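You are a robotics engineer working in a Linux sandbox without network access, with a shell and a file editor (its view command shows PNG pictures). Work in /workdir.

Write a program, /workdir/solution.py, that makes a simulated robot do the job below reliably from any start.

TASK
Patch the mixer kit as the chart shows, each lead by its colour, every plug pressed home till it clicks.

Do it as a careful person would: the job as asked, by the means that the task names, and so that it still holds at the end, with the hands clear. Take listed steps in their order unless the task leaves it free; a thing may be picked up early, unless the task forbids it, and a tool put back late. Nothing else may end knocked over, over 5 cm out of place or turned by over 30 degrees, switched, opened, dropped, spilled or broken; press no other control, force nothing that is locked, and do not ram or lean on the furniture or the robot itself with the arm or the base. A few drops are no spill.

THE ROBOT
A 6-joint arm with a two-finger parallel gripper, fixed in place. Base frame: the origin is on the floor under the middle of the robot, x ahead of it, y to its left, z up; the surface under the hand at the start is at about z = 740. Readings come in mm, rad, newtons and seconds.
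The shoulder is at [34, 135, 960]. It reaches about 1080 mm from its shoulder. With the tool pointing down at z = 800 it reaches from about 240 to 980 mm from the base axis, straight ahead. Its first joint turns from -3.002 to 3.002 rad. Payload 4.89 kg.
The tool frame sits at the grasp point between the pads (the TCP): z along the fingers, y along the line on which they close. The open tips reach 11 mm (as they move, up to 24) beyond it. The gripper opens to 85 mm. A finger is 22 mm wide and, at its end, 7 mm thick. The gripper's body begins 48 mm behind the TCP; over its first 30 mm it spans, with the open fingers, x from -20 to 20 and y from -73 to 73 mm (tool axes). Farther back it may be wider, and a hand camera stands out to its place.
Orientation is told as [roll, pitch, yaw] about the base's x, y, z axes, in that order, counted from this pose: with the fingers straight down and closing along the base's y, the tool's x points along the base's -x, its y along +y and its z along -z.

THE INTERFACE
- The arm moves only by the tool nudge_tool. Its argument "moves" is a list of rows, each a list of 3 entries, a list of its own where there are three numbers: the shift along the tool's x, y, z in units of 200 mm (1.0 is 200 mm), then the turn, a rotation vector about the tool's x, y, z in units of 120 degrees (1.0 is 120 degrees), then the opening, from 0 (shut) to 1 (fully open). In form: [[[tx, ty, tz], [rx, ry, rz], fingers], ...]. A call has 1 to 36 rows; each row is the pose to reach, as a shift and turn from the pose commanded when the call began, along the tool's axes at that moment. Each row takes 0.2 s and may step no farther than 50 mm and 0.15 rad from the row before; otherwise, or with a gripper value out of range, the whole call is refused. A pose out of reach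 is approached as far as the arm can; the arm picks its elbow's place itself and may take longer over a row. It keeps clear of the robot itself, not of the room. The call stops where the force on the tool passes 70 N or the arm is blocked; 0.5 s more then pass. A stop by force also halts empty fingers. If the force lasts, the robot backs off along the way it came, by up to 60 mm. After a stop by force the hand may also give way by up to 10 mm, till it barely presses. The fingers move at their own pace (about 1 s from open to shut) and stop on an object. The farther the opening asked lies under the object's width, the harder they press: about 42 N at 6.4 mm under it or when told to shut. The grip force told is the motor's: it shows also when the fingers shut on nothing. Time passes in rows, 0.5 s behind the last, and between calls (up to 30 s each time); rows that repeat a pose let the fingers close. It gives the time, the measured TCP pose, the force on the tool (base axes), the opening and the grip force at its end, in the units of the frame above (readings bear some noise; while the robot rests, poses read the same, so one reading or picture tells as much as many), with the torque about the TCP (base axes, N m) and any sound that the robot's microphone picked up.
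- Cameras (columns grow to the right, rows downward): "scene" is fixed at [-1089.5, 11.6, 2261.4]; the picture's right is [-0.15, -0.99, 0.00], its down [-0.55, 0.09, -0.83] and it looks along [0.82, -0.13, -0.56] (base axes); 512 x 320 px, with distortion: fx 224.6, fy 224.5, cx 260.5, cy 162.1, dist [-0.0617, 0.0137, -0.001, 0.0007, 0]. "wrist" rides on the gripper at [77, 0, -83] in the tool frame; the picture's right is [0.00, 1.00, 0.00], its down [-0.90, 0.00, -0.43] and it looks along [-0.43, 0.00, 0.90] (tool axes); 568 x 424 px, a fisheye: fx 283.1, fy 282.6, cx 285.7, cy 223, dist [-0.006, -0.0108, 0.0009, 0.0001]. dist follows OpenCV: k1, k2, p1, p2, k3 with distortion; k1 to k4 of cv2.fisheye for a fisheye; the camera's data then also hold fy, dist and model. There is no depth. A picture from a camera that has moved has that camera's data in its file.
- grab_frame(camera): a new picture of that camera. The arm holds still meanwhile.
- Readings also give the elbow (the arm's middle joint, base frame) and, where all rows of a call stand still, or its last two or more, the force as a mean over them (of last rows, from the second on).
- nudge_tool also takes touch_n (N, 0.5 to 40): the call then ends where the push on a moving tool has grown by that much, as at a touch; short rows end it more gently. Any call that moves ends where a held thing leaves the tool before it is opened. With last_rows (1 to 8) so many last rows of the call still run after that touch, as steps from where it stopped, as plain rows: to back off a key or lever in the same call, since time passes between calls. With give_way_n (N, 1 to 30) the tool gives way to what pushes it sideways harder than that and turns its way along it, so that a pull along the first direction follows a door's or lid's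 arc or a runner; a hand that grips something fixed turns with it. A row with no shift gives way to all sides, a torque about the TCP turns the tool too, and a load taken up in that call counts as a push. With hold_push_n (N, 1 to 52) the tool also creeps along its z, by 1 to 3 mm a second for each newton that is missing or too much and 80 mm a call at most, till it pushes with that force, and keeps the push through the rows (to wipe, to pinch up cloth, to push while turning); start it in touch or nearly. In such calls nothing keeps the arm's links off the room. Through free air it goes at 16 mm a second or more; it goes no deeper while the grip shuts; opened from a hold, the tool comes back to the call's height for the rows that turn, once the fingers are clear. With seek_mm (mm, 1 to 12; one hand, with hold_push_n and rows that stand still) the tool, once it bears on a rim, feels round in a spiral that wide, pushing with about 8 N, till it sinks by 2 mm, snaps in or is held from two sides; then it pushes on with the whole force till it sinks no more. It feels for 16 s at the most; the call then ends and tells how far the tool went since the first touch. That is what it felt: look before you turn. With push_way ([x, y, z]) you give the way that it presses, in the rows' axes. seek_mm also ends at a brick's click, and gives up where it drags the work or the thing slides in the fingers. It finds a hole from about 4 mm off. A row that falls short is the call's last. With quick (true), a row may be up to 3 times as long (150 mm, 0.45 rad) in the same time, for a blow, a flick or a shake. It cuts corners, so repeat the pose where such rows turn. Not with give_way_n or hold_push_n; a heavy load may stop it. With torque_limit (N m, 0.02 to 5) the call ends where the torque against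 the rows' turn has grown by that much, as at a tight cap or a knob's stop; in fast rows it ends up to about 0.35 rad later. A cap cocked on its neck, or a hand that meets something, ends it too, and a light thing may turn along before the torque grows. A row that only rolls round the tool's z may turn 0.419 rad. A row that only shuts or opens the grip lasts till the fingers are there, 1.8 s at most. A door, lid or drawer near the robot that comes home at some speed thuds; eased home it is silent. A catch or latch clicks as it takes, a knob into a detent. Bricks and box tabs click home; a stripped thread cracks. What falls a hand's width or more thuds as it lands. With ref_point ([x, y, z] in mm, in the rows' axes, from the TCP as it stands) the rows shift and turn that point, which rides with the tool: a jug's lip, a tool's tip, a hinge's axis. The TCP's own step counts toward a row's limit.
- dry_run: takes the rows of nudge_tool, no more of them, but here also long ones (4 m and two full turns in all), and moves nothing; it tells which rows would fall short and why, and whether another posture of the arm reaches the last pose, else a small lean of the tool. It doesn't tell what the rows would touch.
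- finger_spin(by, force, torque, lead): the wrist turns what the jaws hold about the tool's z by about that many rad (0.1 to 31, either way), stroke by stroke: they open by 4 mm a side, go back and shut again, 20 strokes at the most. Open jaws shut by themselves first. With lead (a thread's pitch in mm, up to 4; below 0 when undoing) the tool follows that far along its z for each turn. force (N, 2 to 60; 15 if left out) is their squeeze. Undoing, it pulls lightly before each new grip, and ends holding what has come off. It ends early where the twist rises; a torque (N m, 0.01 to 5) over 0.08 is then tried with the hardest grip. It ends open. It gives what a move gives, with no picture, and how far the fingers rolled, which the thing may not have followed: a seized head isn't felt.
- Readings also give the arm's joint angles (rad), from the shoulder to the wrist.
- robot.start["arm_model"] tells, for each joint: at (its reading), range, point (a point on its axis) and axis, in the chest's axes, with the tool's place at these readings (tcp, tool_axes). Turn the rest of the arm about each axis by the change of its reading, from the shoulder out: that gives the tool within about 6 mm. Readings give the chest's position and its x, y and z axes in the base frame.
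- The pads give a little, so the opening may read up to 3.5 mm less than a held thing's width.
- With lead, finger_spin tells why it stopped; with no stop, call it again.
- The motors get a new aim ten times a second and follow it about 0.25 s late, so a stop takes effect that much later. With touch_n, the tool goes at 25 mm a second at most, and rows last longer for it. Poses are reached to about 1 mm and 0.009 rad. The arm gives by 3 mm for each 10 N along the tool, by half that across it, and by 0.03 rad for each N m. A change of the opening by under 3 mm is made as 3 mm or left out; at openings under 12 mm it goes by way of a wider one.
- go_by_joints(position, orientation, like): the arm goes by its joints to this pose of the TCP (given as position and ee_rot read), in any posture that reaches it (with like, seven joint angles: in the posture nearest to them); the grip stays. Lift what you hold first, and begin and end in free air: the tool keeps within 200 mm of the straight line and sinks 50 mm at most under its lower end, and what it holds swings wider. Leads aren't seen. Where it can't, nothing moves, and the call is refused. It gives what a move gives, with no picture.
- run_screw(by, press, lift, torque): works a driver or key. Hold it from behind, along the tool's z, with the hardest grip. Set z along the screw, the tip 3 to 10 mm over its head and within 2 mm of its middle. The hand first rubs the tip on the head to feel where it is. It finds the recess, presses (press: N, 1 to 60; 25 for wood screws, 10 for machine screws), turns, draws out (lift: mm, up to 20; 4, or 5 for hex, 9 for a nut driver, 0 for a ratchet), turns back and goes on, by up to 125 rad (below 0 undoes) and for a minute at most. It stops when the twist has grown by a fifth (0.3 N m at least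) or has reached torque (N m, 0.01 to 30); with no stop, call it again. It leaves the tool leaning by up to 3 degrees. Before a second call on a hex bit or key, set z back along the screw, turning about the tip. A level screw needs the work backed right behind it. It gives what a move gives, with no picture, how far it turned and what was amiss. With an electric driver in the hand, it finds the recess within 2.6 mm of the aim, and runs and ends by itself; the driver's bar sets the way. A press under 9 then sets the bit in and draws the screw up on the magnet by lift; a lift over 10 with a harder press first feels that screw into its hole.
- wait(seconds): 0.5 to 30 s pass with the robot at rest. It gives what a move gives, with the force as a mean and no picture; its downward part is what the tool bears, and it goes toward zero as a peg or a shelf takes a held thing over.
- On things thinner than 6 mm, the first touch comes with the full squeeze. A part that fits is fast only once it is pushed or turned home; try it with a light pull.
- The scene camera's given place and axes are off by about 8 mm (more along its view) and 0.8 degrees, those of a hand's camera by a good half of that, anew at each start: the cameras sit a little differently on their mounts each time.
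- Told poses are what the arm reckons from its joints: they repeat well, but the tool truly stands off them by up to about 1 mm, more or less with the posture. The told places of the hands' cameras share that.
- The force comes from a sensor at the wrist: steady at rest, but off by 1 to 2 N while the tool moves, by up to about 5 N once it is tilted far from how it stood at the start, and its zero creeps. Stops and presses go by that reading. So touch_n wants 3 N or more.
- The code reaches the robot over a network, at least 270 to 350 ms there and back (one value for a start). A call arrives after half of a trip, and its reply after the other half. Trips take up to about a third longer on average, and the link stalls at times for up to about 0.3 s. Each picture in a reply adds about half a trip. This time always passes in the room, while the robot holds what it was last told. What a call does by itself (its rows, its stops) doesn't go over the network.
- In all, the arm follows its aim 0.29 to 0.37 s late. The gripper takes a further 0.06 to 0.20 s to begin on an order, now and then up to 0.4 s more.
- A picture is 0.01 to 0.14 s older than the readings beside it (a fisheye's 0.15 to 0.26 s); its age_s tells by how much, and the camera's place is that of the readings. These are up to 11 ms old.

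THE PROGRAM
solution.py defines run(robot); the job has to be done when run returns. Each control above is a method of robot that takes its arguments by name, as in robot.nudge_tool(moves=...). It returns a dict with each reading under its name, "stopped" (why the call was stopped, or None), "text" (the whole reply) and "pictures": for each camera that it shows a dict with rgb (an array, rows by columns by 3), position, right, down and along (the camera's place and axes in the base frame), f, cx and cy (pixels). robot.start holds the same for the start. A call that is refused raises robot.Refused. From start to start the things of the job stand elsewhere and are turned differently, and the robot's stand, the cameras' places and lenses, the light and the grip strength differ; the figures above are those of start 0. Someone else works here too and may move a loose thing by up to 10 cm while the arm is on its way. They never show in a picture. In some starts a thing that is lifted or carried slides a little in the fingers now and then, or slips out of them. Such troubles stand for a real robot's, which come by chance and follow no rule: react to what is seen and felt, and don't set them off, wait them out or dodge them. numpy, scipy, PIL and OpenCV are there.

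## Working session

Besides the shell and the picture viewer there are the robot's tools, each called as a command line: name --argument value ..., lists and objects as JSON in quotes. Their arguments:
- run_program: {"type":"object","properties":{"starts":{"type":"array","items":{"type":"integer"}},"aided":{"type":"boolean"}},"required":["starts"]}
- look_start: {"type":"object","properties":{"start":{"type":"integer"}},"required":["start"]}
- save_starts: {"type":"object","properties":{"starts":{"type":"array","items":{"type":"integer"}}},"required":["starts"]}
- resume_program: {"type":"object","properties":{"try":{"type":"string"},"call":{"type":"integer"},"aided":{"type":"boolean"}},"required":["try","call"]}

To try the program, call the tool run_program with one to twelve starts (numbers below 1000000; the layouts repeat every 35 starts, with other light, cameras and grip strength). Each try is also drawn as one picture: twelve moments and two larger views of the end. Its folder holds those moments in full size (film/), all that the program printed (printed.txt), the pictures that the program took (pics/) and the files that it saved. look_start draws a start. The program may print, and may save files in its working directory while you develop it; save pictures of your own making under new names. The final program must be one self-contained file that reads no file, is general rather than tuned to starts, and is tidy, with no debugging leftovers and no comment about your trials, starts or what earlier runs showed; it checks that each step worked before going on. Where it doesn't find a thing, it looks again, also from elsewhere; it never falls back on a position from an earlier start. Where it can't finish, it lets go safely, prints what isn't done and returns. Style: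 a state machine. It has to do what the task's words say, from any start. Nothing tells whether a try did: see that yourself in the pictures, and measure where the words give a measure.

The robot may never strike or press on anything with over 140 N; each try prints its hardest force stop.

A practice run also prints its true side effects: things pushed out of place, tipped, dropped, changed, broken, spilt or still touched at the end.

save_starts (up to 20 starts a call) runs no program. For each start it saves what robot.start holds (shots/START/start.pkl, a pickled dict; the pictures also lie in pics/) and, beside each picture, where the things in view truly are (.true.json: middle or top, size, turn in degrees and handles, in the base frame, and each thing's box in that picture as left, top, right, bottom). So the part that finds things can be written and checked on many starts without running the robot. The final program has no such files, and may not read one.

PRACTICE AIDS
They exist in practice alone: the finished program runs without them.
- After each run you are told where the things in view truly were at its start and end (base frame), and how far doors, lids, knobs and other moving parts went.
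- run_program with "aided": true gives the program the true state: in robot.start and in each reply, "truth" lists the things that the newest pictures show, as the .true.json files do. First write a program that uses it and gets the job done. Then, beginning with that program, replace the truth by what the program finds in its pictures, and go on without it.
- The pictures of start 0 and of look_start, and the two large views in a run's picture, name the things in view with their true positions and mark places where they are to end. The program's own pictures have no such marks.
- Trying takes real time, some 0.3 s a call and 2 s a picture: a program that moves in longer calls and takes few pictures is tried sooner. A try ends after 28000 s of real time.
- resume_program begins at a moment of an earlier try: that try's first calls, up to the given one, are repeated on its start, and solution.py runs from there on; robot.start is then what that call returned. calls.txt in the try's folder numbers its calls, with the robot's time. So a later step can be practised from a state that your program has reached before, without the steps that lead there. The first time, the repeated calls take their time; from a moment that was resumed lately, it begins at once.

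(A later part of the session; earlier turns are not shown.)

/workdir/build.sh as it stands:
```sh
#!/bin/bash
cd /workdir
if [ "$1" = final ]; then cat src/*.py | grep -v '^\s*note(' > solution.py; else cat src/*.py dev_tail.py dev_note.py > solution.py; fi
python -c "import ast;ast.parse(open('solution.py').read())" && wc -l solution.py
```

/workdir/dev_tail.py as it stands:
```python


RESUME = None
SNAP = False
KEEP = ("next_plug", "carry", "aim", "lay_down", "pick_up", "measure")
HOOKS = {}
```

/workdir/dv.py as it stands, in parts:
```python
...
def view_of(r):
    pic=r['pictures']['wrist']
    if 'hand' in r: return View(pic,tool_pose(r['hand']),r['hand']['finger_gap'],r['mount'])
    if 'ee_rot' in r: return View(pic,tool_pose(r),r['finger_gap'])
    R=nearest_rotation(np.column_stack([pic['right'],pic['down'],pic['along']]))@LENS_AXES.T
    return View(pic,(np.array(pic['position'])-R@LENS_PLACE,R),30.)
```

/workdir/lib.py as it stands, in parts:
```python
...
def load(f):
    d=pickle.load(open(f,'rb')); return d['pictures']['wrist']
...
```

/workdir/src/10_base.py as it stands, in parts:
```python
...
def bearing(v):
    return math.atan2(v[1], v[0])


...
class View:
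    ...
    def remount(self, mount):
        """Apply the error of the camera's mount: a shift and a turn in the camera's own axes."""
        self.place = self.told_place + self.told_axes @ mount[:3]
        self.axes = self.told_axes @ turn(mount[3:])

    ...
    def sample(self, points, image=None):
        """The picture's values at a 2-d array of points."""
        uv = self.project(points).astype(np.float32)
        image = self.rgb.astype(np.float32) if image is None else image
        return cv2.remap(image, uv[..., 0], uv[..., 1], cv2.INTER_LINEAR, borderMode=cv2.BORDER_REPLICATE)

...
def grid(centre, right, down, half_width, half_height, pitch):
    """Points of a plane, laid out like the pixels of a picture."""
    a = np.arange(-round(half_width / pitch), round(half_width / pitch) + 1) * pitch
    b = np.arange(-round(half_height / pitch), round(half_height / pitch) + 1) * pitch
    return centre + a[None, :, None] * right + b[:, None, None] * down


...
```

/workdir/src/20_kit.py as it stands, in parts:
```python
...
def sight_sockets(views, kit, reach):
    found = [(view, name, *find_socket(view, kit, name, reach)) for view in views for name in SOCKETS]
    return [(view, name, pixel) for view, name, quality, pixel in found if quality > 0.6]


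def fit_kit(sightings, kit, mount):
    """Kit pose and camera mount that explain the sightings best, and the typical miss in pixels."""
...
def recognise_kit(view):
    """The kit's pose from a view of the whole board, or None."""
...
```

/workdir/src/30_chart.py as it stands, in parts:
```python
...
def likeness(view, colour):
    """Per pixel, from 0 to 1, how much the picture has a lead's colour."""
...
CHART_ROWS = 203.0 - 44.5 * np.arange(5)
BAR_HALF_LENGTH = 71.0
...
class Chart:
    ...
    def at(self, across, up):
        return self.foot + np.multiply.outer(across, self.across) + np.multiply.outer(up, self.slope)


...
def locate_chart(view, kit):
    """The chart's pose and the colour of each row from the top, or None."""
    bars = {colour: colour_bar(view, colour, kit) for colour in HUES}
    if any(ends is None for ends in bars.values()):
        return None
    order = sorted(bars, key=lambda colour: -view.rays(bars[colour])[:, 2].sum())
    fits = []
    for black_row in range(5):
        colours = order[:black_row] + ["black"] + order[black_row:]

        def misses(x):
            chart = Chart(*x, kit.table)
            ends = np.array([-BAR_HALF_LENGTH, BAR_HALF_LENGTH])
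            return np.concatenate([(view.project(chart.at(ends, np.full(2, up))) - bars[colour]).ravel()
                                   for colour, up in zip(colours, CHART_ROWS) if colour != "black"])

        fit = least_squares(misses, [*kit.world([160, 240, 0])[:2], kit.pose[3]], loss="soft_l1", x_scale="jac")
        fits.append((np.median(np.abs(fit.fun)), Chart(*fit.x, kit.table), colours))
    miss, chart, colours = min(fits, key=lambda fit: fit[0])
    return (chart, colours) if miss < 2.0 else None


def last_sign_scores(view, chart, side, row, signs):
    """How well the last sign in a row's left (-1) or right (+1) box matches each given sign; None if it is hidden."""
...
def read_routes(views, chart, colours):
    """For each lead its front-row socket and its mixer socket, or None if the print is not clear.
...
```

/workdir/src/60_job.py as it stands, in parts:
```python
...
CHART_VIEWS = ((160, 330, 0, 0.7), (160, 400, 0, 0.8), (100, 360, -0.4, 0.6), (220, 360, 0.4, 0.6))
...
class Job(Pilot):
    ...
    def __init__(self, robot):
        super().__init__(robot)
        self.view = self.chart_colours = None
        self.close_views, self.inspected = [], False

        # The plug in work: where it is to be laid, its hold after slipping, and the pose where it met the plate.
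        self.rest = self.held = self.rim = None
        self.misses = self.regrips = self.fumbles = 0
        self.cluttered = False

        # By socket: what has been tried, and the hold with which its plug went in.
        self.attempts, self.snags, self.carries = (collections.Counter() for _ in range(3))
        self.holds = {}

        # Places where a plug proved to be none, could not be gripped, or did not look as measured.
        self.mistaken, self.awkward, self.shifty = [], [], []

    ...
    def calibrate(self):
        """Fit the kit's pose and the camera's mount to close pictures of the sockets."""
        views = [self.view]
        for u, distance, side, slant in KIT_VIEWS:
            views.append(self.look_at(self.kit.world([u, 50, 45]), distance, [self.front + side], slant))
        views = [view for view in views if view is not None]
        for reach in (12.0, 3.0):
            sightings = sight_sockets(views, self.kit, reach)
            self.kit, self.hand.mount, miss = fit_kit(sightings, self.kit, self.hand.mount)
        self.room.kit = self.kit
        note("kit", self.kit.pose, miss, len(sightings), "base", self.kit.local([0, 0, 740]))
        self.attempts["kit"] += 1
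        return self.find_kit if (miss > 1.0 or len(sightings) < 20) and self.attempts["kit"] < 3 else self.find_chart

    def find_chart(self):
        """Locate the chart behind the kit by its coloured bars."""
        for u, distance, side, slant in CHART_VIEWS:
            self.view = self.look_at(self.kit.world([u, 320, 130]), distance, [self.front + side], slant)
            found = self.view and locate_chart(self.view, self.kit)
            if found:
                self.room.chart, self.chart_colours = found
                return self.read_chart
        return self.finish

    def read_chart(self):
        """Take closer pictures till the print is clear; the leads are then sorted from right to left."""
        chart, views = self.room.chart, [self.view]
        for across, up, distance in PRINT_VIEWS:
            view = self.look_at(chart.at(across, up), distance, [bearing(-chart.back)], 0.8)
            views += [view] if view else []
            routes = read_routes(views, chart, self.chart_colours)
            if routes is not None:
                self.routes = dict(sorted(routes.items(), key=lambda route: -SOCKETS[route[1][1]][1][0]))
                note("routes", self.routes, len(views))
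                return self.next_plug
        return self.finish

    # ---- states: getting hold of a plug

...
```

```bash
cd /workdir && cp solution.py final_037.py && ls runs/037_start45/pics | tr '\n' ' '; cat runs/037_start45/calls.txt | tr '\n' ';' | cut -c1-900; python - <<'E'
import cv2,glob,numpy as np
F=sorted(glob.glob('/workdir/runs/037_start45/pics/*wrist.png'))[-6:]
ims=[cv2.resize(cv2.imread(f),None,fx=0.8,fy=0.8) for f in F]
for f,i in zip(F,ims): cv2.putText(i,f[-13:-10],(3,16),0,0.6,(0,255,255),2)
cv2.imwrite('/workdir/v/a.png',np.vstack([np.hstack(ims[:3]),np.hstack(ims[3:])]))
E
cat runs/037_start45/pics/$(ls runs/037_start45/pics | grep json | tail -1) | head -c 900
```

```text
000_scene.json 000_scene.png 000_wrist.json 000_wrist.png 002_wrist.json 002_wrist.png 005_wrist.json 005_wrist.png 008_wrist.json 008_wrist.png 012_wrist.json 012_wrist.png 016_wrist.json 016_wrist.png 019_wrist.json 019_wrist.png 023_wrist.json 023_wrist.png 027_wrist.json 027_wrist.png 030_wrist.json 030_wrist.png 034_wrist.json 034_wrist.png 037_wrist.json 037_wrist.png 041_wrist.json 041_wrist.png 1 3.5 s nudge_tool;2 3.9 s grab_frame;3 5.5 s nudge_tool;4 6.0 s grab_frame;5 6.6 s dry_run;6 9.6 s nudge_tool;7 10.0 s grab_frame;8 10.6 s dry_run;9 13.6 s nudge_tool;10 13.9 s grab_frame;11 14.5 s dry_run;12 16.5 s nudge_tool;13 16.9 s grab_frame;14 17.4 s dry_run;15 20.5 s nudge_tool;16 21.0 s grab_frame;17 21.7 s dry_run;18 24.8 s nudge_tool;19 25.1 s grab_frame;20 25.7 s dry_run;21 27.8 s nudge_tool;22 28.2 s grab_frame;23 28.7 s dry_run;24 30.9 s nudge_tool;25 31.3 s grab_frame;26 31.9 s dry_run;27 34.1 s nudge_tool;28 34.5 s grab_frame;29 35.1 s dry_run;30 38.2 s nudge_tool;31 38.6 s grab_frame;32 39.1 s dry_run;33 41.9 s nudge_tool;34 42.3 s grab_frame;35 42.8 s dry_run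;36 45.5 s nudge_tool;
{"position": [606.4, 563.4, 1069.8], "right": [-0.7998, 0.6002, -0.0059], "down": [0.2985, 0.4062, 0.8637], "along": [0.5207, 0.6891, -0.5039], "f": 283.1, "cx": 285.7, "cy": 223.0, "fy": 282.6, "dist": [-0.006, -0.0108, 0.0009, 0.0001], "model": "fisheye", "age_s": 0.236}
```

View /workdir/v/a.png

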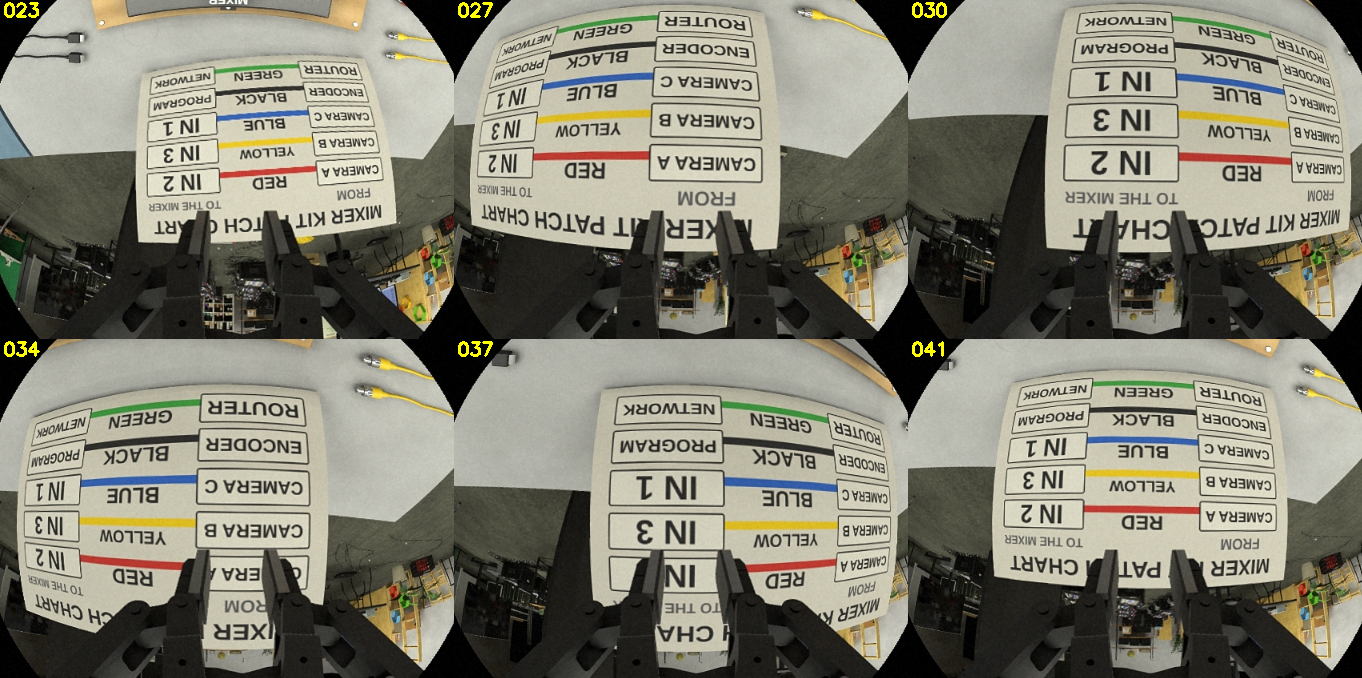

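```bash
cd /workdir && cat > t_rep.py <<'E'
from dv import *
import json
def pics(run):
    V=[]
    for f in sorted(glob.glob(f'runs/{run}/pics/*wrist.json')):
        p=json.load(open(f)); p['rgb']=cv2.imread(f[:-4]+'png')[:,:,::-1].copy(); V.append(view_of({'pictures':{'wrist':p}}))
    return V
def setup(run,n=None):
    V=pics(run)[:n]; kit=recognise_kit(V[2]); mount=np.zeros(6)
    for reach in (12.,3.):
        S=sight_sockets(V[2:7],kit,reach); kit,mount,miss=fit_kit(S,kit,mount)
    for v in V: v.remount(mount)
    return V,kit,mount,miss
if __name__=='__main__':
    V,kit,mount,miss=setup(sys.argv[1],13); print(kit.pose,mount,miss)
    ch,cols=locate_chart(V[7],kit); print(cols,ch.at(0.,150.),math.degrees(bearing(ch.across)))
    for v in V[7:]:
        f=locate_chart(v,kit); print(f and (f[1],f[0].at(0.,150.),math.degrees(bearing(f[0].across))))
    for side,signs in ((-1,'ABC'),(1,'123')):
        for row in range(3):
            print(side,row,[None if (r:=last_sign_scores(v,ch,side,row,signs)) is None else np.round(r,1).tolist() for v in V[7:]])
    cv2.imwrite('v/a.png',np.hstack([v.sample(grid(ch.at(0.,150.),ch.across,-ch.slope,220,150,1.0)).astype(np.uint8)[:,:,::-1] for v in V[7:10]]))
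E
python t_rep.py 037_start45
```

```text
[414.64 567.32 740.44   5.5 ] [-3.6  -1.53 -1.03  0.   -0.   -0.01] 0.17890114454285141
['red', 'yellow', 'black', 'blue', 'green'] [726.98 726.4  875.34] -37.44386956073615
(['red', 'yellow', 'black', 'blue', 'green'], array([726.98, 726.4 , 875.34]), -37.44386956073615)
(['red', 'yellow', 'blue', 'black', 'green'], array([724.32, 726.23, 875.34]), -37.383268858983925)
(['red', 'yellow', 'blue', 'black', 'green'], array([728.24, 723.65, 875.34]), -37.39499406191577)
(['red', 'yellow', 'blue', 'black', 'green'], array([725.15, 726.69, 875.34]), -37.30815232009642)
(['red', 'yellow', 'blue', 'black', 'green'], array([728.35, 724.47, 875.34]), -37.156230985012286)
(['red', 'yellow', 'blue', 'black', 'green'], array([725.89, 725.28, 875.34]), -37.14275190212821)
-1 0 [[0.8, -0.4, -0.3], [0.8, -0.4, -0.4], [0.8, -0.4, -0.4], None, [0.8, -0.4, -0.4], [0.8, -0.3, -0.3]]
-1 1 [[0.1, 0.8, 0.5], [0.1, 0.9, 0.6], [0.0, 0.8, 0.6], None, [0.0, 0.8, 0.6], [0.1, 0.9, 0.6]]
-1 2 [[-0.1, 0.3, 0.7], [-0.2, 0.5, 0.9], [-0.1, 0.4, 0.8], [-0.1, 0.4, 0.8], [-0.2, 0.4, 0.8], [-0.2, 0.4, 0.8]]
1 0 [None, [0.4, 0.7, 0.4], [0.3, 0.8, 0.5], [0.3, 0.7, 0.5], None, [0.4, 0.7, 0.4]]
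1 1 [[0.0, 0.6, 0.8], [0.1, 0.5, 0.8], [0.1, 0.5, 0.8], [0.1, 0.5, 0.8], None, [0.1, 0.5, 0.8]]
1 2 [[0.9, 0.3, 0.1], [0.9, 0.3, 0.1], [0.9, 0.3, 0.1], [0.9, 0.3, 0.1], [0.9, 0.3, 0.1], [0.9, 0.3, 0.1]]
```

View /workdir/v/a.png

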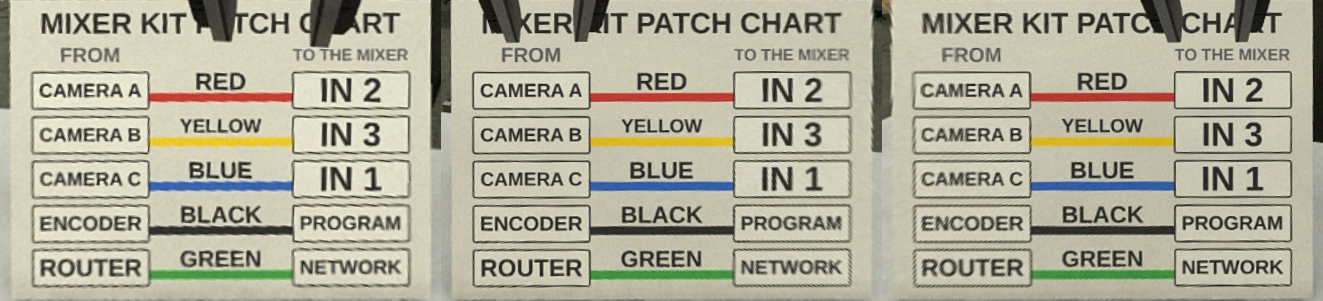

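```bash
cd /workdir && python - <<'E'
def sub(f,a,b):
    f='src/'+f; s=open(f).read(); assert s.count(a)==1,(f,a,s.count(a)); open(f,'w').write(s.replace(a,b))
sub('30_chart.py','''    fits = []
    for black_row in range(5):
        colours = order[:black_row] + ["black"] + order[black_row:]

        def misses(x):
            chart = Chart(*x, kit.table)
            ends = np.array([-BAR_HALF_LENGTH, BAR_HALF_LENGTH])
''','''    fits, ends = [], np.array([-BAR_HALF_LENGTH, BAR_HALF_LENGTH])
    for black_row in range(5):
        colours = order[:black_row] + ["black"] + order[black_row:]

        def misses(x):
            chart = Chart(*x, kit.table)
''')
sub('30_chart.py','''        fits.append((np.median(np.abs(fit.fun)), Chart(*fit.x, kit.table), colours))
    miss, chart, colours = min(fits, key=lambda fit: fit[0])
    return (chart, colours) if miss < 2.0 else None
''','''        fits.append((fit.cost, Chart(*fit.x, kit.table), colours))
    _, chart, colours = min(fits, key=lambda fit: fit[0])
    middles = [grid(chart.at(0.0, up), chart.across, chart.slope, 60, 2, 2.0) for up in CHART_ROWS]
    shares = [view.sample(bar, likeness(view, colour)).max(axis=0).mean() for bar, colour in zip(middles, colours)]
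    note("bars", shares, sorted(f[0] for f in fits)[:2])
    return (chart, colours) if min(shares) > 0.5 else None
''')
sub('60_job.py','''        for u, distance, side, slant in CHART_VIEWS:
''','''        while self.chart_views:
            u, distance, side, slant = self.chart_views.pop(0)
''')
sub('60_job.py','''        self.close_views, self.inspected = [], False
''','''        self.chart_views, self.close_views, self.inspected = list(CHART_VIEWS), [], False
''')
sub('60_job.py','''                return self.next_plug
        return self.finish

    # ---- states: getting hold''','''                return self.next_plug
        return self.find_chart

    # ---- states: getting hold''')
E
cat > t_ch2.py <<'E'
from t_rep import *
import dv, multiprocessing as mp
L=[]
def note(*a,**k): L.append(a)
dv.note=note
def one(run):
    try:
        V=pics(run)[:10]; 
        kit=recognise_kit(V[2]); mount=np.zeros(6)
        for reach in (12.,3.):
            S=sight_sockets(V[2:7],kit,reach); kit,mount,miss=fit_kit(S,kit,mount)
        for v in V: v.remount(mount)
        L.clear(); f=locate_chart(V[7],kit)
        if not f: return run,None,list(L)
        r=read_routes(V[7:9],*f)
        return run,''.join(c[0] for c in f[1]),round(min(L[0][1]),2),np.round(L[0][2],0).tolist(),r and ' '.join(r[c][0][-1]+r[c][1][-1] for c in ('red','yellow','blue')),round(miss,2),len(S)
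    except Exception as e: return run,repr(e)
if __name__=='__main__':
    runs=sorted(r[5:] for p in sys.argv[1:] for r in glob.glob('runs/'+p))
    R=mp.Pool(2).map(one,runs)
    good=[r for r in R if len(r)==7 and r[1]=='rybbg' and r[4]=='A2 B3 C1']
    print(len(good),'good; least share',sorted(r[2] for r in good)[:6],'cost',max(r[3][0] for r in good),min(r[3][1]-r[3][0] for r in good),'miss',max(r[5] for r in good),'sightings',min(r[6] for r in good))
    for r in R:
        if r not in good: print(r)
E
sed -i 's/for f in sorted(glob.glob(f.runs\/{run}\/pics\/\*wrist.json.)):/for f in sorted(glob.glob(f"runs\/{run}\/pics\/*wrist.json"))[:13]:/' t_rep.py; time python t_ch2.py '037*' '035*' '034*' '033*' '031*' '028*' '027*'
```

```text
44 good; least share [np.float32(1.0), np.float32(1.0), np.float32(1.0), np.float32(1.0), np.float32(1.0), np.float32(1.0)] cost 5.0 52.0 miss 0.32 sightings 31
real	0m12.919s
user	0m21.204s
sys	0m1.058s
```

```bash
cd /workdir && ./build.sh final && python t_unused.py | grep -v free; awk 'length>120{print FNR": "$0}' solution.py; md5sum solution.py
```

```text
1929 solution.py
once: []
attrs never read set()
self attrs never set set()
dae7f12e4c139b335b2fc5428861ee97  solution.py
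```

run_program --starts '[47,48,49,50,51,52,53,54,55,56,57,58]'

```text
start 47: the program ran to its end; ended at 771 s after 380 calls; force stops 0; side effects: none; picture: runs/038_start47/film.png
truly, at the start (base frame, mm): red lead middle [197.0, 745.0, 743.0]; red plug middle [248.0, 638.0, 747.0], turned -144.0 degrees; red plug middle [284.0, 664.0, 747.0], turned -144.0 degrees; yellow lead middle [386.0, 869.0, 743.0]; blue lead middle [83.0, 644.0, 743.0]; blue plug middle [175.0, 569.0, 747.0], turned -119.0 degrees; blue plug middle [196.0, 608.0, 747.0], turned -119.0 degrees; black lead middle [826.0, 226.0, 743.0]; black plug middle [710.0, 250.0, 746.0], turned 67.0 degrees; black plug middle [727.0, 291.0, 746.0], turned 67.0 degrees; green lead middle [636.0, 44.0, 743.0]; green plug middle [577.0, 149.0, 746.0], turned 19.0 degrees; green plug middle [619.0, 164.0, 746.0], turned 19.0 degrees
truly, at the end (base frame, mm): red lead middle [420.0, 525.0, 829.0]; red plug middle [311.0, 531.0, 795.0], turned 46.0 degrees; red plug middle [474.0, 541.0, 807.0], turned -136.0 degrees; yellow lead middle [484.0, 459.0, 833.0]; yellow plug middle [367.0, 474.0, 795.0], turned 50.0 degrees; yellow plug middle [511.0, 505.0, 807.0], turned 41.0 degrees; blue lead middle [466.0, 487.0, 855.0]; blue plug middle [424.0, 418.0, 795.0], turned 137.0 degrees; blue plug middle [437.0, 578.0, 807.0], turned 58.0 degrees; black lead middle [485.0, 462.0, 829.0]; black plug middle [484.0, 357.0, 796.0], turned 136.0 degrees; black plug middle [552.0, 464.0, 808.0], turned -44.0 degrees; green lead middle [609.0, 361.0, 816.0]; green plug middle [545.0, 297.0, 794.0], turned 136.0 degrees; green plug middle [592.0, 423.0, 806.0], turned -44.0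 degrees; patch chart middle [741.0, 537.0, 873.0], turned -42.0 degrees

start 48: the program ran to its end; ended at 793 s after 402 calls; force stops 0; side effects: none; picture: runs/038_start48/film.png
truly, at the start (base frame, mm): red lead middle [274.0, 815.0, 743.0]; red plug middle [338.0, 715.0, 747.0], turned -137.0 degrees; red plug middle [370.0, 746.0, 747.0], turned -137.0 degrees; yellow lead middle [413.0, 831.0, 743.0]; yellow plug middle [510.0, 762.0, 747.0], turned -115.0 degrees; yellow plug middle [528.0, 802.0, 747.0], turned -115.0 degrees; blue lead middle [243.0, 718.0, 743.0]; blue plug middle [283.0, 606.0, 747.0], turned -150.0 degrees; blue plug middle [321.0, 628.0, 747.0], turned -150.0 degrees; black lead middle [881.0, 231.0, 743.0]; black plug middle [787.0, 304.0, 746.0], turned 41.0 degrees; black plug middle [821.0, 333.0, 746.0], turned 41.0 degrees; green lead middle [656.0, 220.0, 746.0]; green plug middle [538.0, 221.0, 746.0], turned 80.0 degrees
truly, at the end (base frame, mm): red lead middle [519.0, 562.0, 807.0]; red plug middle [416.0, 567.0, 795.0], turned 49.0 degrees; red plug middle [581.0, 577.0, 807.0], turned -146.0 degrees; yellow lead middle [565.0, 506.0, 817.0]; yellow plug middle [473.0, 510.0, 795.0], turned 46.0 degrees; yellow plug middle [617.0, 540.0, 807.0], turned 179.0 degrees; blue lead middle [547.0, 512.0, 822.0]; blue plug middle [543.0, 614.0, 807.0], turned -143.0 degrees; blue plug middle [529.0, 453.0, 795.0], turned 127.0 degrees; black lead middle [659.0, 491.0, 823.0]; black plug middle [590.0, 393.0, 796.0], turned 136.0 degrees; black plug middle [658.0, 500.0, 808.0], turned 135.0 degrees; green lead middle [716.0, 404.0, 830.0]; green plug middle [651.0, 332.0, 794.0], turned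 135.0 degrees; green plug middle [699.0, 458.0, 806.0], turned -45.0 degrees; patch chart middle [805.0, 716.0, 873.0], turned -44.0 degrees

start 49: the program ran to its end; ended at 817 s after 412 calls; force stops 0; side effects: none; picture: runs/038_start49/film.png
truly, at the start (base frame, mm): red lead middle [212.0, 737.0, 745.0]; yellow lead middle [263.0, 819.0, 743.0]; blue lead middle [96.0, 681.0, 743.0]; blue plug middle [184.0, 602.0, 747.0], turned -121.0 degrees; green plug middle [658.0, 203.0, 746.0], turned 12.0 degrees; green plug middle [701.0, 213.0, 746.0], turned 12.0 degrees
truly, at the end (base frame, mm): red lead middle [447.0, 559.0, 808.0]; red plug middle [509.0, 577.0, 807.0], turned 4.0 degrees; red plug middle [346.0, 566.0, 795.0], turned -126.0 degrees; yellow lead middle [519.0, 494.0, 832.0]; yellow plug middle [403.0, 509.0, 795.0], turned 48.0 degrees; yellow plug middle [546.0, 540.0, 807.0], turned 90.0 degrees; blue lead middle [505.0, 541.0, 832.0]; blue plug middle [473.0, 613.0, 807.0], turned -157.0 degrees; blue plug middle [459.0, 453.0, 795.0], turned 139.0 degrees; black lead middle [547.0, 504.0, 824.0]; black plug middle [520.0, 392.0, 796.0], turned 136.0 degrees; black plug middle [587.0, 499.0, 808.0], turned -45.0 degrees; green lead middle [625.0, 372.0, 885.0]; green plug middle [581.0, 332.0, 794.0], turned 135.0 degrees; green plug middle [628.0, 458.0, 806.0], turned -45.0 degrees; patch chart middle [686.0, 682.0, 873.0], turned -41.0 degrees

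start 50: the program ran to its end; ended at 1092 s after 531 calls; force stops 0; side effects: none; picture: runs/038_start50/film.png
truly, at the start (base frame, mm): red lead middle [270.0, 669.0, 743.0]; red plug middle [330.0, 567.0, 747.0], turned -139.0 degrees; red plug middle [363.0, 596.0, 747.0], turned -139.0 degrees; yellow lead middle [524.0, 732.0, 743.0]; blue lead middle [185.0, 450.0, 743.0]; blue plug middle [256.0, 356.0, 747.0], turned -133.0 degrees; blue plug middle [286.0, 388.0, 747.0], turned -133.0 degrees; black lead middle [850.0, 68.0, 743.0]; black plug middle [801.0, 176.0, 746.0], turned 14.0 degrees; black plug middle [844.0, 186.0, 746.0], turned 14.0 degrees
truly, at the end (base frame, mm): red lead middle [522.0, 423.0, 806.0]; red plug middle [417.0, 425.0, 795.0], turned 49.0 degrees; red plug middle [581.0, 435.0, 807.0], turned -136.0 degrees; yellow lead middle [573.0, 372.0, 808.0]; yellow plug middle [473.0, 368.0, 795.0], turned 46.0 degrees; yellow plug middle [617.0, 398.0, 807.0], turned -135.0 degrees; blue lead middle [603.0, 388.0, 845.0]; blue plug middle [543.0, 472.0, 807.0], turned 36.0 degrees; blue plug middle [530.0, 312.0, 795.0], turned 130.0 degrees; black lead middle [633.0, 264.0, 834.0]; black plug middle [657.0, 357.0, 808.0], turned 135.0 degrees; black plug middle [590.0, 252.0, 796.0], turned 135.0 degrees; green lead middle [728.0, 244.0, 828.0]; green plug middle [699.0, 317.0, 806.0], turned 134.0 degrees; green plug middle [652.0, 190.0, 794.0], turned 135.0 degrees; patch chart middle [839.0, 494.0, 873.0], turned -35.0 degrees

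start 51: the program ran to its end; ended at 776 s after 378 calls; force stops 0; side effects: none; picture: runs/038_start51/film.png
truly, at the start (base frame, mm): red lead middle [282.0, 745.0, 743.0]; red plug middle [344.0, 645.0, 747.0], turned -138.0 degrees; red plug middle [377.0, 674.0, 747.0], turned -138.0 degrees; yellow lead middle [475.0, 852.0, 743.0]; yellow plug middle [524.0, 743.0, 747.0], turned -145.0 degrees; yellow plug middle [560.0, 768.0, 747.0], turned -145.0 degrees; blue lead middle [179.0, 595.0, 743.0]; blue plug middle [262.0, 511.0, 747.0], turned -125.0 degrees; blue plug middle [287.0, 547.0, 747.0], turned -125.0 degrees; black lead middle [907.0, 134.0, 743.0]; black plug middle [845.0, 233.0, 746.0], turned 23.0 degrees; black plug middle [881.0, 251.0, 746.0], turned 23.0 degrees; green lead middle [874.0, 76.0, 744.0]; green plug middle [775.0, 143.0, 746.0], turned 48.0 degrees; green plug middle [793.0, 163.0, 746.0], turned 51.0 degrees
truly, at the end (base frame, mm): red lead middle [521.0, 493.0, 806.0]; red plug middle [417.0, 496.0, 795.0], turned 41.0 degrees; red plug middle [580.0, 506.0, 807.0], turned -132.0 degrees; yellow lead middle [594.0, 437.0, 835.0]; yellow plug middle [473.0, 440.0, 795.0], turned 55.0 degrees; yellow plug middle [617.0, 470.0, 807.0], turned 70.0 degrees; blue lead middle [583.0, 478.0, 831.0]; blue plug middle [543.0, 543.0, 807.0], turned -92.0 degrees; blue plug middle [530.0, 383.0, 795.0], turned 135.0 degrees; black lead middle [604.0, 431.0, 829.0]; black plug middle [590.0, 322.0, 796.0], turned 136.0 degrees; black plug middle [658.0, 429.0, 808.0], turned -44.0 degrees; green lead middle [715.0, 315.0, 812.0]; green plug middle [651.0, 261.0, 794.0], turned 135.0 degrees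; green plug middle [699.0, 387.0, 806.0], turned -45.0 degrees; patch chart middle [845.0, 582.0, 873.0], turned -46.0 degrees

start 52: the program ran to its end; ended at 757 s after 378 calls; force stops 0; side effects: none; picture: runs/038_start52/film.png
truly, at the start (base frame, mm): red lead middle [269.0, 659.0, 743.0]; red plug middle [328.0, 556.0, 747.0], turned -139.0 degrees; red plug middle [362.0, 585.0, 747.0], turned -139.0 degrees; yellow lead middle [330.0, 783.0, 743.0]; yellow plug middle [404.0, 690.0, 747.0], turned -131.0 degrees; yellow plug middle [433.0, 723.0, 747.0], turned -131.0 degrees; blue lead middle [164.0, 418.0, 743.0]; blue plug middle [252.0, 339.0, 747.0], turned -121.0 degrees; blue plug middle [275.0, 377.0, 747.0], turned -121.0 degrees; black lead middle [966.0, 211.0, 743.0]; black plug middle [859.0, 262.0, 746.0], turned 54.0 degrees; black plug middle [885.0, 298.0, 746.0], turned 54.0 degrees; green plug middle [675.0, 84.0, 746.0], turned 59.0 degrees
truly, at the end (base frame, mm): red lead middle [486.0, 457.0, 807.0]; red plug middle [381.0, 460.0, 795.0], turned 46.0 degrees; red plug middle [545.0, 470.0, 807.0], turned -142.0 degrees; yellow lead middle [539.0, 406.0, 808.0]; yellow plug middle [438.0, 404.0, 795.0], turned 39.0 degrees; yellow plug middle [582.0, 434.0, 807.0], turned -141.0 degrees; blue lead middle [528.0, 425.0, 828.0]; blue plug middle [508.0, 507.0, 807.0], turned -163.0 degrees; blue plug middle [494.0, 348.0, 795.0], turned 134.0 degrees; black lead middle [620.0, 342.0, 838.0]; black plug middle [554.0, 287.0, 796.0], turned 135.0 degrees; black plug middle [622.0, 393.0, 808.0], turned 136.0 degrees; green lead middle [682.0, 281.0, 825.0]; green plug middle [663.0, 352.0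, 806.0], turned -44.0 degrees; green plug middle [616.0, 226.0, 794.0], turned 135.0 degrees; patch chart middle [706.0, 649.0, 873.0], turned -51.0 degrees

start 53: the program ran to its end; ended at 923 s after 490 calls; force stops 0; side effects: none; picture: runs/038_start53/film.png
truly, at the start (base frame, mm): red lead middle [222.0, 902.0, 743.0]; red plug middle [255.0, 790.0, 747.0], turned -152.0 degrees; red plug middle [295.0, 807.0, 747.0], turned -152.0 degrees; yellow lead middle [255.0, 937.0, 745.0]; yellow plug middle [349.0, 852.0, 747.0], turned -124.0 degrees; yellow plug middle [368.0, 916.0, 747.0], turned -119.0 degrees; blue lead middle [158.0, 769.0, 743.0]; blue plug middle [225.0, 671.0, 747.0], turned -135.0 degrees; blue plug middle [256.0, 702.0, 747.0], turned -135.0 degrees; black lead middle [878.0, 320.0, 743.0]; black plug middle [777.0, 383.0, 746.0], turned 47.0 degrees; black plug middle [807.0, 415.0, 746.0], turned 47.0 degrees; green lead middle [780.0, 224.0, 743.0]; green plug middle [679.0, 289.0, 746.0], turned 47.0 degrees; green plug middle [709.0, 321.0, 746.0], turned 47.0 degrees
truly, at the end (base frame, mm): red lead middle [452.0, 626.0, 825.0]; red plug middle [346.0, 637.0, 795.0], turned 43.0 degrees; red plug middle [510.0, 648.0, 807.0], turned -143.0 degrees; yellow lead middle [495.0, 548.0, 825.0]; yellow plug middle [402.0, 581.0, 795.0], turned 41.0 degrees; yellow plug middle [546.0, 611.0, 807.0], turned 57.0 degrees; blue lead middle [466.0, 649.0, 828.0]; blue plug middle [472.0, 685.0, 807.0], turned -33.0 degrees; blue plug middle [459.0, 525.0, 795.0], turned 135.0 degrees; black lead middle [513.0, 567.0, 824.0]; black plug middle [519.0, 463.0, 796.0], turned 137.0 degrees; black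 plug middle [587.0, 570.0, 808.0], turned -44.0 degrees; green lead middle [609.0, 441.0, 821.0]; green plug middle [581.0, 403.0, 794.0], turned 134.0 degrees; green plug middle [628.0, 529.0, 806.0], turned -44.0 degrees; patch chart middle [679.0, 792.0, 873.0], turned -45.0 degrees

start 54: the program ran to its end; ended at 1078 s after 510 calls; force stops 0; side effects: none; picture: runs/038_start54/film.png
truly, at the start (base frame, mm): red lead middle [294.0, 763.0, 743.0]; red plug middle [334.0, 652.0, 747.0], turned -150.0 degrees; red plug middle [372.0, 674.0, 747.0], turned -150.0 degrees; yellow lead middle [462.0, 864.0, 743.0]; yellow plug middle [510.0, 755.0, 747.0], turned -145.0 degrees; yellow plug middle [546.0, 780.0, 747.0], turned -146.0 degrees; blue lead middle [200.0, 628.0, 743.0]; blue plug middle [266.0, 529.0, 747.0], turned -136.0 degrees; blue plug middle [297.0, 560.0, 747.0], turned -136.0 degrees; black lead middle [953.0, 210.0, 743.0]; black plug middle [836.0, 229.0, 746.0], turned 70.0 degrees; black plug middle [851.0, 271.0, 746.0], turned 70.0 degrees
truly, at the end (base frame, mm): red lead middle [520.0, 497.0, 806.0]; red plug middle [417.0, 496.0, 795.0], turned 52.0 degrees; red plug middle [580.0, 507.0, 807.0], turned -143.0 degrees; yellow lead middle [594.0, 437.0, 835.0]; yellow plug middle [473.0, 440.0, 795.0], turned 54.0 degrees; yellow plug middle [617.0, 470.0, 807.0], turned 45.0 degrees; blue lead middle [541.0, 483.0, 826.0]; blue plug middle [543.0, 543.0, 807.0], turned -58.0 degrees; blue plug middle [530.0, 382.0, 795.0], turned -122.0 degrees; black lead middle [605.0, 432.0, 829.0]; black plug middle [590.0, 322.0, 796.0], turned 136.0 degrees; black plug middle [658.0, 428.0, 808.0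], turned -44.0 degrees; green lead middle [633.0, 317.0, 821.0]; green plug middle [651.0, 261.0, 794.0], turned 135.0 degrees; green plug middle [699.0, 388.0, 806.0], turned 134.0 degrees; patch chart middle [789.0, 590.0, 873.0], turned -35.0 degrees

start 55: the program ran to its end; ended at 698 s after 358 calls; force stops 0; side effects: none; picture: runs/038_start55/film.png
truly, at the start (base frame, mm): red lead middle [209.0, 750.0, 743.0]; yellow lead middle [310.0, 835.0, 743.0]; blue lead middle [74.0, 589.0, 743.0]; blue plug middle [173.0, 524.0, 747.0], turned -113.0 degrees; blue plug middle [190.0, 565.0, 747.0], turned -113.0 degrees; green lead middle [664.0, 74.0, 743.0]; green plug middle [597.0, 174.0, 746.0], turned 23.0 degrees; green plug middle [638.0, 191.0, 746.0], turned 23.0 degrees
truly, at the end (base frame, mm): red lead middle [415.0, 529.0, 806.0]; red plug middle [310.0, 531.0, 795.0], turned 43.0 degrees; red plug middle [474.0, 541.0, 807.0], turned -150.0 degrees; yellow lead middle [476.0, 462.0, 811.0]; yellow plug middle [367.0, 475.0, 795.0], turned 37.0 degrees; yellow plug middle [511.0, 505.0, 807.0], turned 96.0 degrees; blue lead middle [478.0, 505.0, 832.0]; blue plug middle [424.0, 418.0, 795.0], turned 134.0 degrees; blue plug middle [437.0, 578.0, 807.0], turned 61.0 degrees; black lead middle [553.0, 389.0, 875.0]; black plug middle [484.0, 357.0, 796.0], turned 134.0 degrees; black plug middle [552.0, 464.0, 808.0], turned 136.0 degrees; green lead middle [575.0, 386.0, 861.0]; green plug middle [545.0, 296.0, 794.0], turned 135.0 degrees; green plug middle [593.0, 423.0, 806.0], turned -44.0 degrees; patch chart middle [651.0, 687.0, 873.0], turned -53.0 degrees

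start 56: the program ran to its end; ended at 707 s after 354 calls; force stops 0; side effects: none; picture: runs/038_start56/film.png
truly, at the start (base frame, mm): red lead middle [194.0, 712.0, 743.0]; red plug middle [277.0, 627.0, 747.0], turned -125.0 degrees; red plug middle [302.0, 663.0, 747.0], turned -125.0 degrees; yellow lead middle [287.0, 781.0, 743.0]; yellow plug middle [387.0, 716.0, 747.0], turned -112.0 degrees; yellow plug middle [403.0, 757.0, 747.0], turned -112.0 degrees; blue lead middle [134.0, 474.0, 743.0]; blue plug middle [232.0, 407.0, 747.0], turned -114.0 degrees; blue plug middle [250.0, 447.0, 747.0], turned -114.0 degrees; black lead middle [882.0, 261.0, 743.0]; black plug middle [767.0, 290.0, 746.0], turned 65.0 degrees; black plug middle [785.0, 330.0, 746.0], turned 65.0 degrees; green lead middle [770.0, 118.0, 743.0]; green plug middle [655.0, 156.0, 746.0], turned 61.0 degrees; green plug middle [676.0, 194.0, 746.0], turned 61.0 degrees
truly, at the end (base frame, mm): red lead middle [451.0, 493.0, 806.0]; red plug middle [346.0, 496.0, 795.0], turned 47.0 degrees; red plug middle [509.0, 506.0, 807.0], turned -130.0 degrees; yellow lead middle [498.0, 446.0, 807.0]; yellow plug middle [402.0, 439.0, 795.0], turned 46.0 degrees; yellow plug middle [546.0, 470.0, 807.0], turned -109.0 degrees; blue lead middle [492.0, 481.0, 832.0]; blue plug middle [472.0, 544.0, 807.0], turned -129.0 degrees; blue plug middle [459.0, 383.0, 795.0], turned 134.0 degrees; black lead middle [582.0, 379.0, 839.0]; black plug middle [520.0, 322.0, 796.0], turned 134.0 degrees; black plug middle [587.0, 430.0, 808.0], turned 135.0 degrees; green lead middle [656.0, 315.0, 827.0]; green plug middle [628.0, 388.0, 806.0], turned 136.0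 degrees; green plug middle [581.0, 261.0, 794.0], turned 135.0 degrees; patch chart middle [793.0, 563.0, 873.0], turned -39.0 degrees

start 57: the program ran to its end; ended at 869 s after 440 calls; force stops 0; side effects: none; picture: runs/038_start57/film.png
truly, at the start (base frame, mm): red lead middle [298.0, 810.0, 743.0]; red plug middle [351.0, 704.0, 747.0], turned -144.0 degrees; red plug middle [387.0, 730.0, 747.0], turned -144.0 degrees; yellow lead middle [338.0, 869.0, 743.0]; yellow plug middle [409.0, 773.0, 747.0], turned -132.0 degrees; blue lead middle [240.0, 720.0, 743.0]; blue plug middle [304.0, 621.0, 747.0], turned -137.0 degrees; blue plug middle [336.0, 651.0, 747.0], turned -137.0 degrees; black lead middle [913.0, 279.0, 743.0]; black plug middle [801.0, 317.0, 746.0], turned 61.0 degrees; black plug middle [822.0, 356.0, 746.0], turned 61.0 degrees
truly, at the end (base frame, mm): red lead middle [525.0, 554.0, 828.0]; red plug middle [580.0, 577.0, 807.0], turned -66.0 degrees; red plug middle [416.0, 567.0, 795.0], turned 46.0 degrees; yellow lead middle [569.0, 520.0, 810.0]; yellow plug middle [473.0, 510.0, 795.0], turned 51.0 degrees; yellow plug middle [617.0, 540.0, 807.0], turned -154.0 degrees; blue lead middle [563.0, 533.0, 836.0]; blue plug middle [543.0, 614.0, 807.0], turned -116.0 degrees; blue plug middle [529.0, 453.0, 795.0], turned 134.0 degrees; black lead middle [596.0, 501.0, 829.0]; black plug middle [590.0, 393.0, 796.0], turned 136.0 degrees; black plug middle [657.0, 500.0, 808.0], turned -44.0 degrees; green lead middle [729.0, 384.0, 829.0]; green plug middle [699.0, 458.0, 806.0], turned 135.0 degrees; green plug middle [651.0, 332.0, 794.0], turned 135.0 degrees; patch chart middle [705.0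, 730.0, 873.0], turned -43.0 degrees

start 58: the program ran to its end; ended at 674 s after 345 calls; force stops 0; side effects: none; picture: runs/038_start58/film.png
truly, at the start (base frame, mm): red lead middle [171.0, 719.0, 743.0]; red plug middle [261.0, 643.0, 747.0], turned -119.0 degrees; red plug middle [283.0, 681.0, 747.0], turned -120.0 degrees; yellow lead middle [272.0, 818.0, 743.0]; yellow plug middle [369.0, 749.0, 747.0], turned -115.0 degrees; yellow plug middle [387.0, 788.0, 747.0], turned -115.0 degrees; blue lead middle [103.0, 645.0, 743.0]; blue plug middle [147.0, 535.0, 747.0], turned -148.0 degrees; blue plug middle [184.0, 558.0, 747.0], turned -148.0 degrees; black lead middle [789.0, 206.0, 743.0]; black plug middle [693.0, 275.0, 746.0], turned 44.0 degrees; black plug middle [725.0, 305.0, 746.0], turned 43.0 degrees; green lead middle [611.0, 65.0, 743.0]; green plug middle [540.0, 162.0, 746.0], turned 26.0 degrees; green plug middle [580.0, 181.0, 746.0], turned 26.0 degrees
truly, at the end (base frame, mm): red lead middle [414.0, 526.0, 806.0]; red plug middle [311.0, 531.0, 795.0], turned 44.0 degrees; red plug middle [474.0, 541.0, 807.0], turned -177.0 degrees; yellow lead middle [462.0, 478.0, 808.0]; yellow plug middle [367.0, 474.0, 795.0], turned 39.0 degrees; yellow plug middle [511.0, 505.0, 807.0], turned -123.0 degrees; blue lead middle [457.0, 516.0, 832.0]; blue plug middle [437.0, 579.0, 807.0], turned -140.0 degrees; blue plug middle [424.0, 418.0, 795.0], turned 127.0 degrees; black lead middle [549.0, 415.0, 838.0]; black plug middle [484.0, 357.0, 796.0], turned 134.0 degrees; black plug middle [552.0, 464.0, 808.0], turned 136.0 degrees; green lead middle [623.0, 350.0, 829.0]; green plug middle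 [592.0, 423.0, 806.0], turned 135.0 degrees; green plug middle [545.0, 297.0, 794.0], turned 135.0 degrees; patch chart middle [703.0, 622.0, 873.0], turned -42.0 degrees
```

View /workdir/runs/038_start50/film.png

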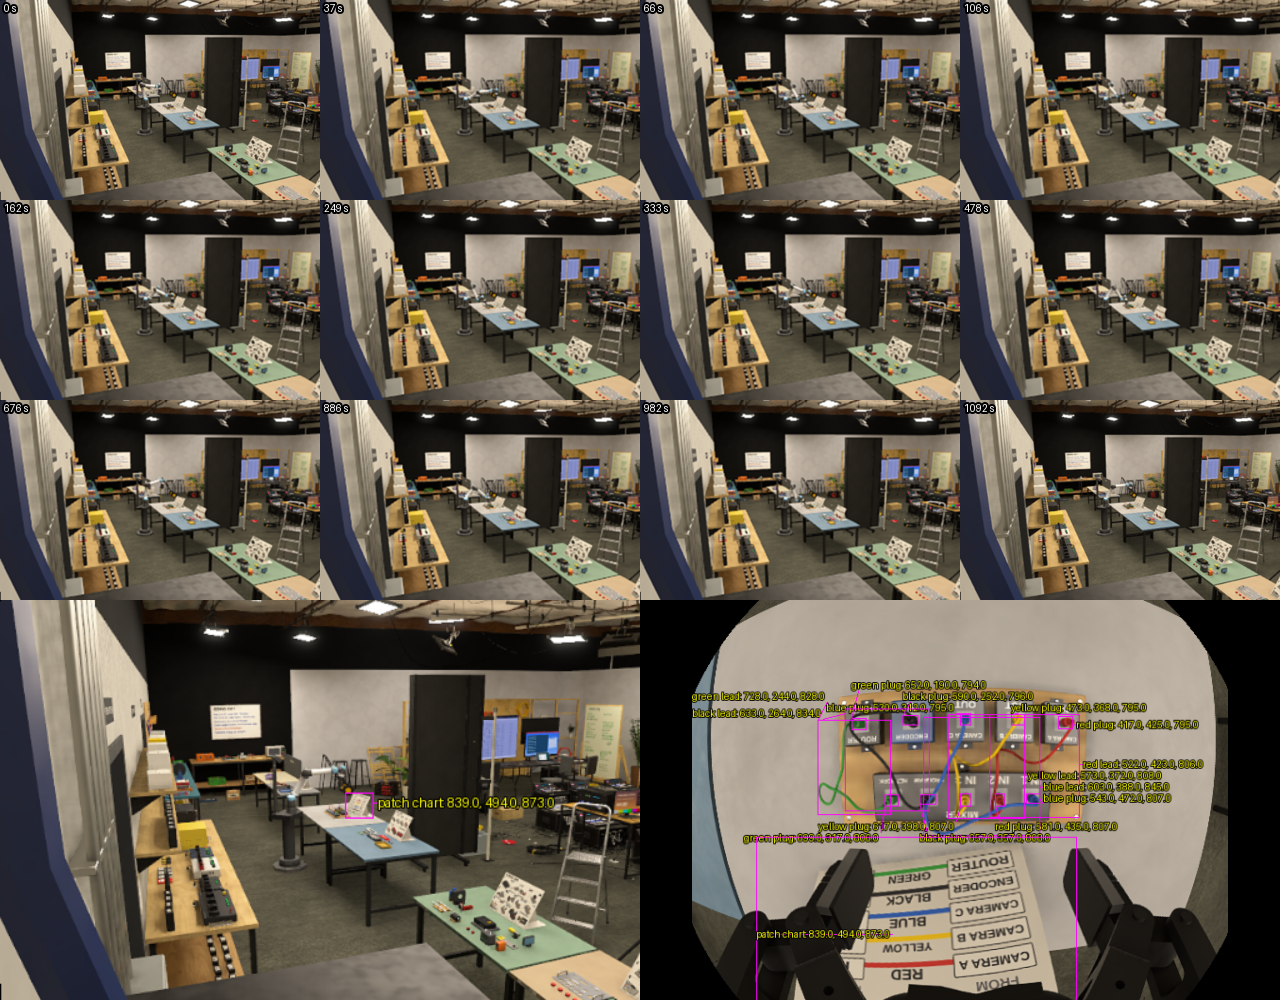

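```bash
cd /workdir && cp solution.py final_038.py; ls runs/038_start50 | tr '\n' ' '; cat runs/038_start50/printed.txt | head; for r in runs/038*; do echo -n "$(grep -ci 'thud\|left the tool' $r/calls.txt) "; done
```

```text
calls.txt film film.png pics printed.txt solution.py 0 0 0 0 0 0 0 0 0 0 0 0 
```

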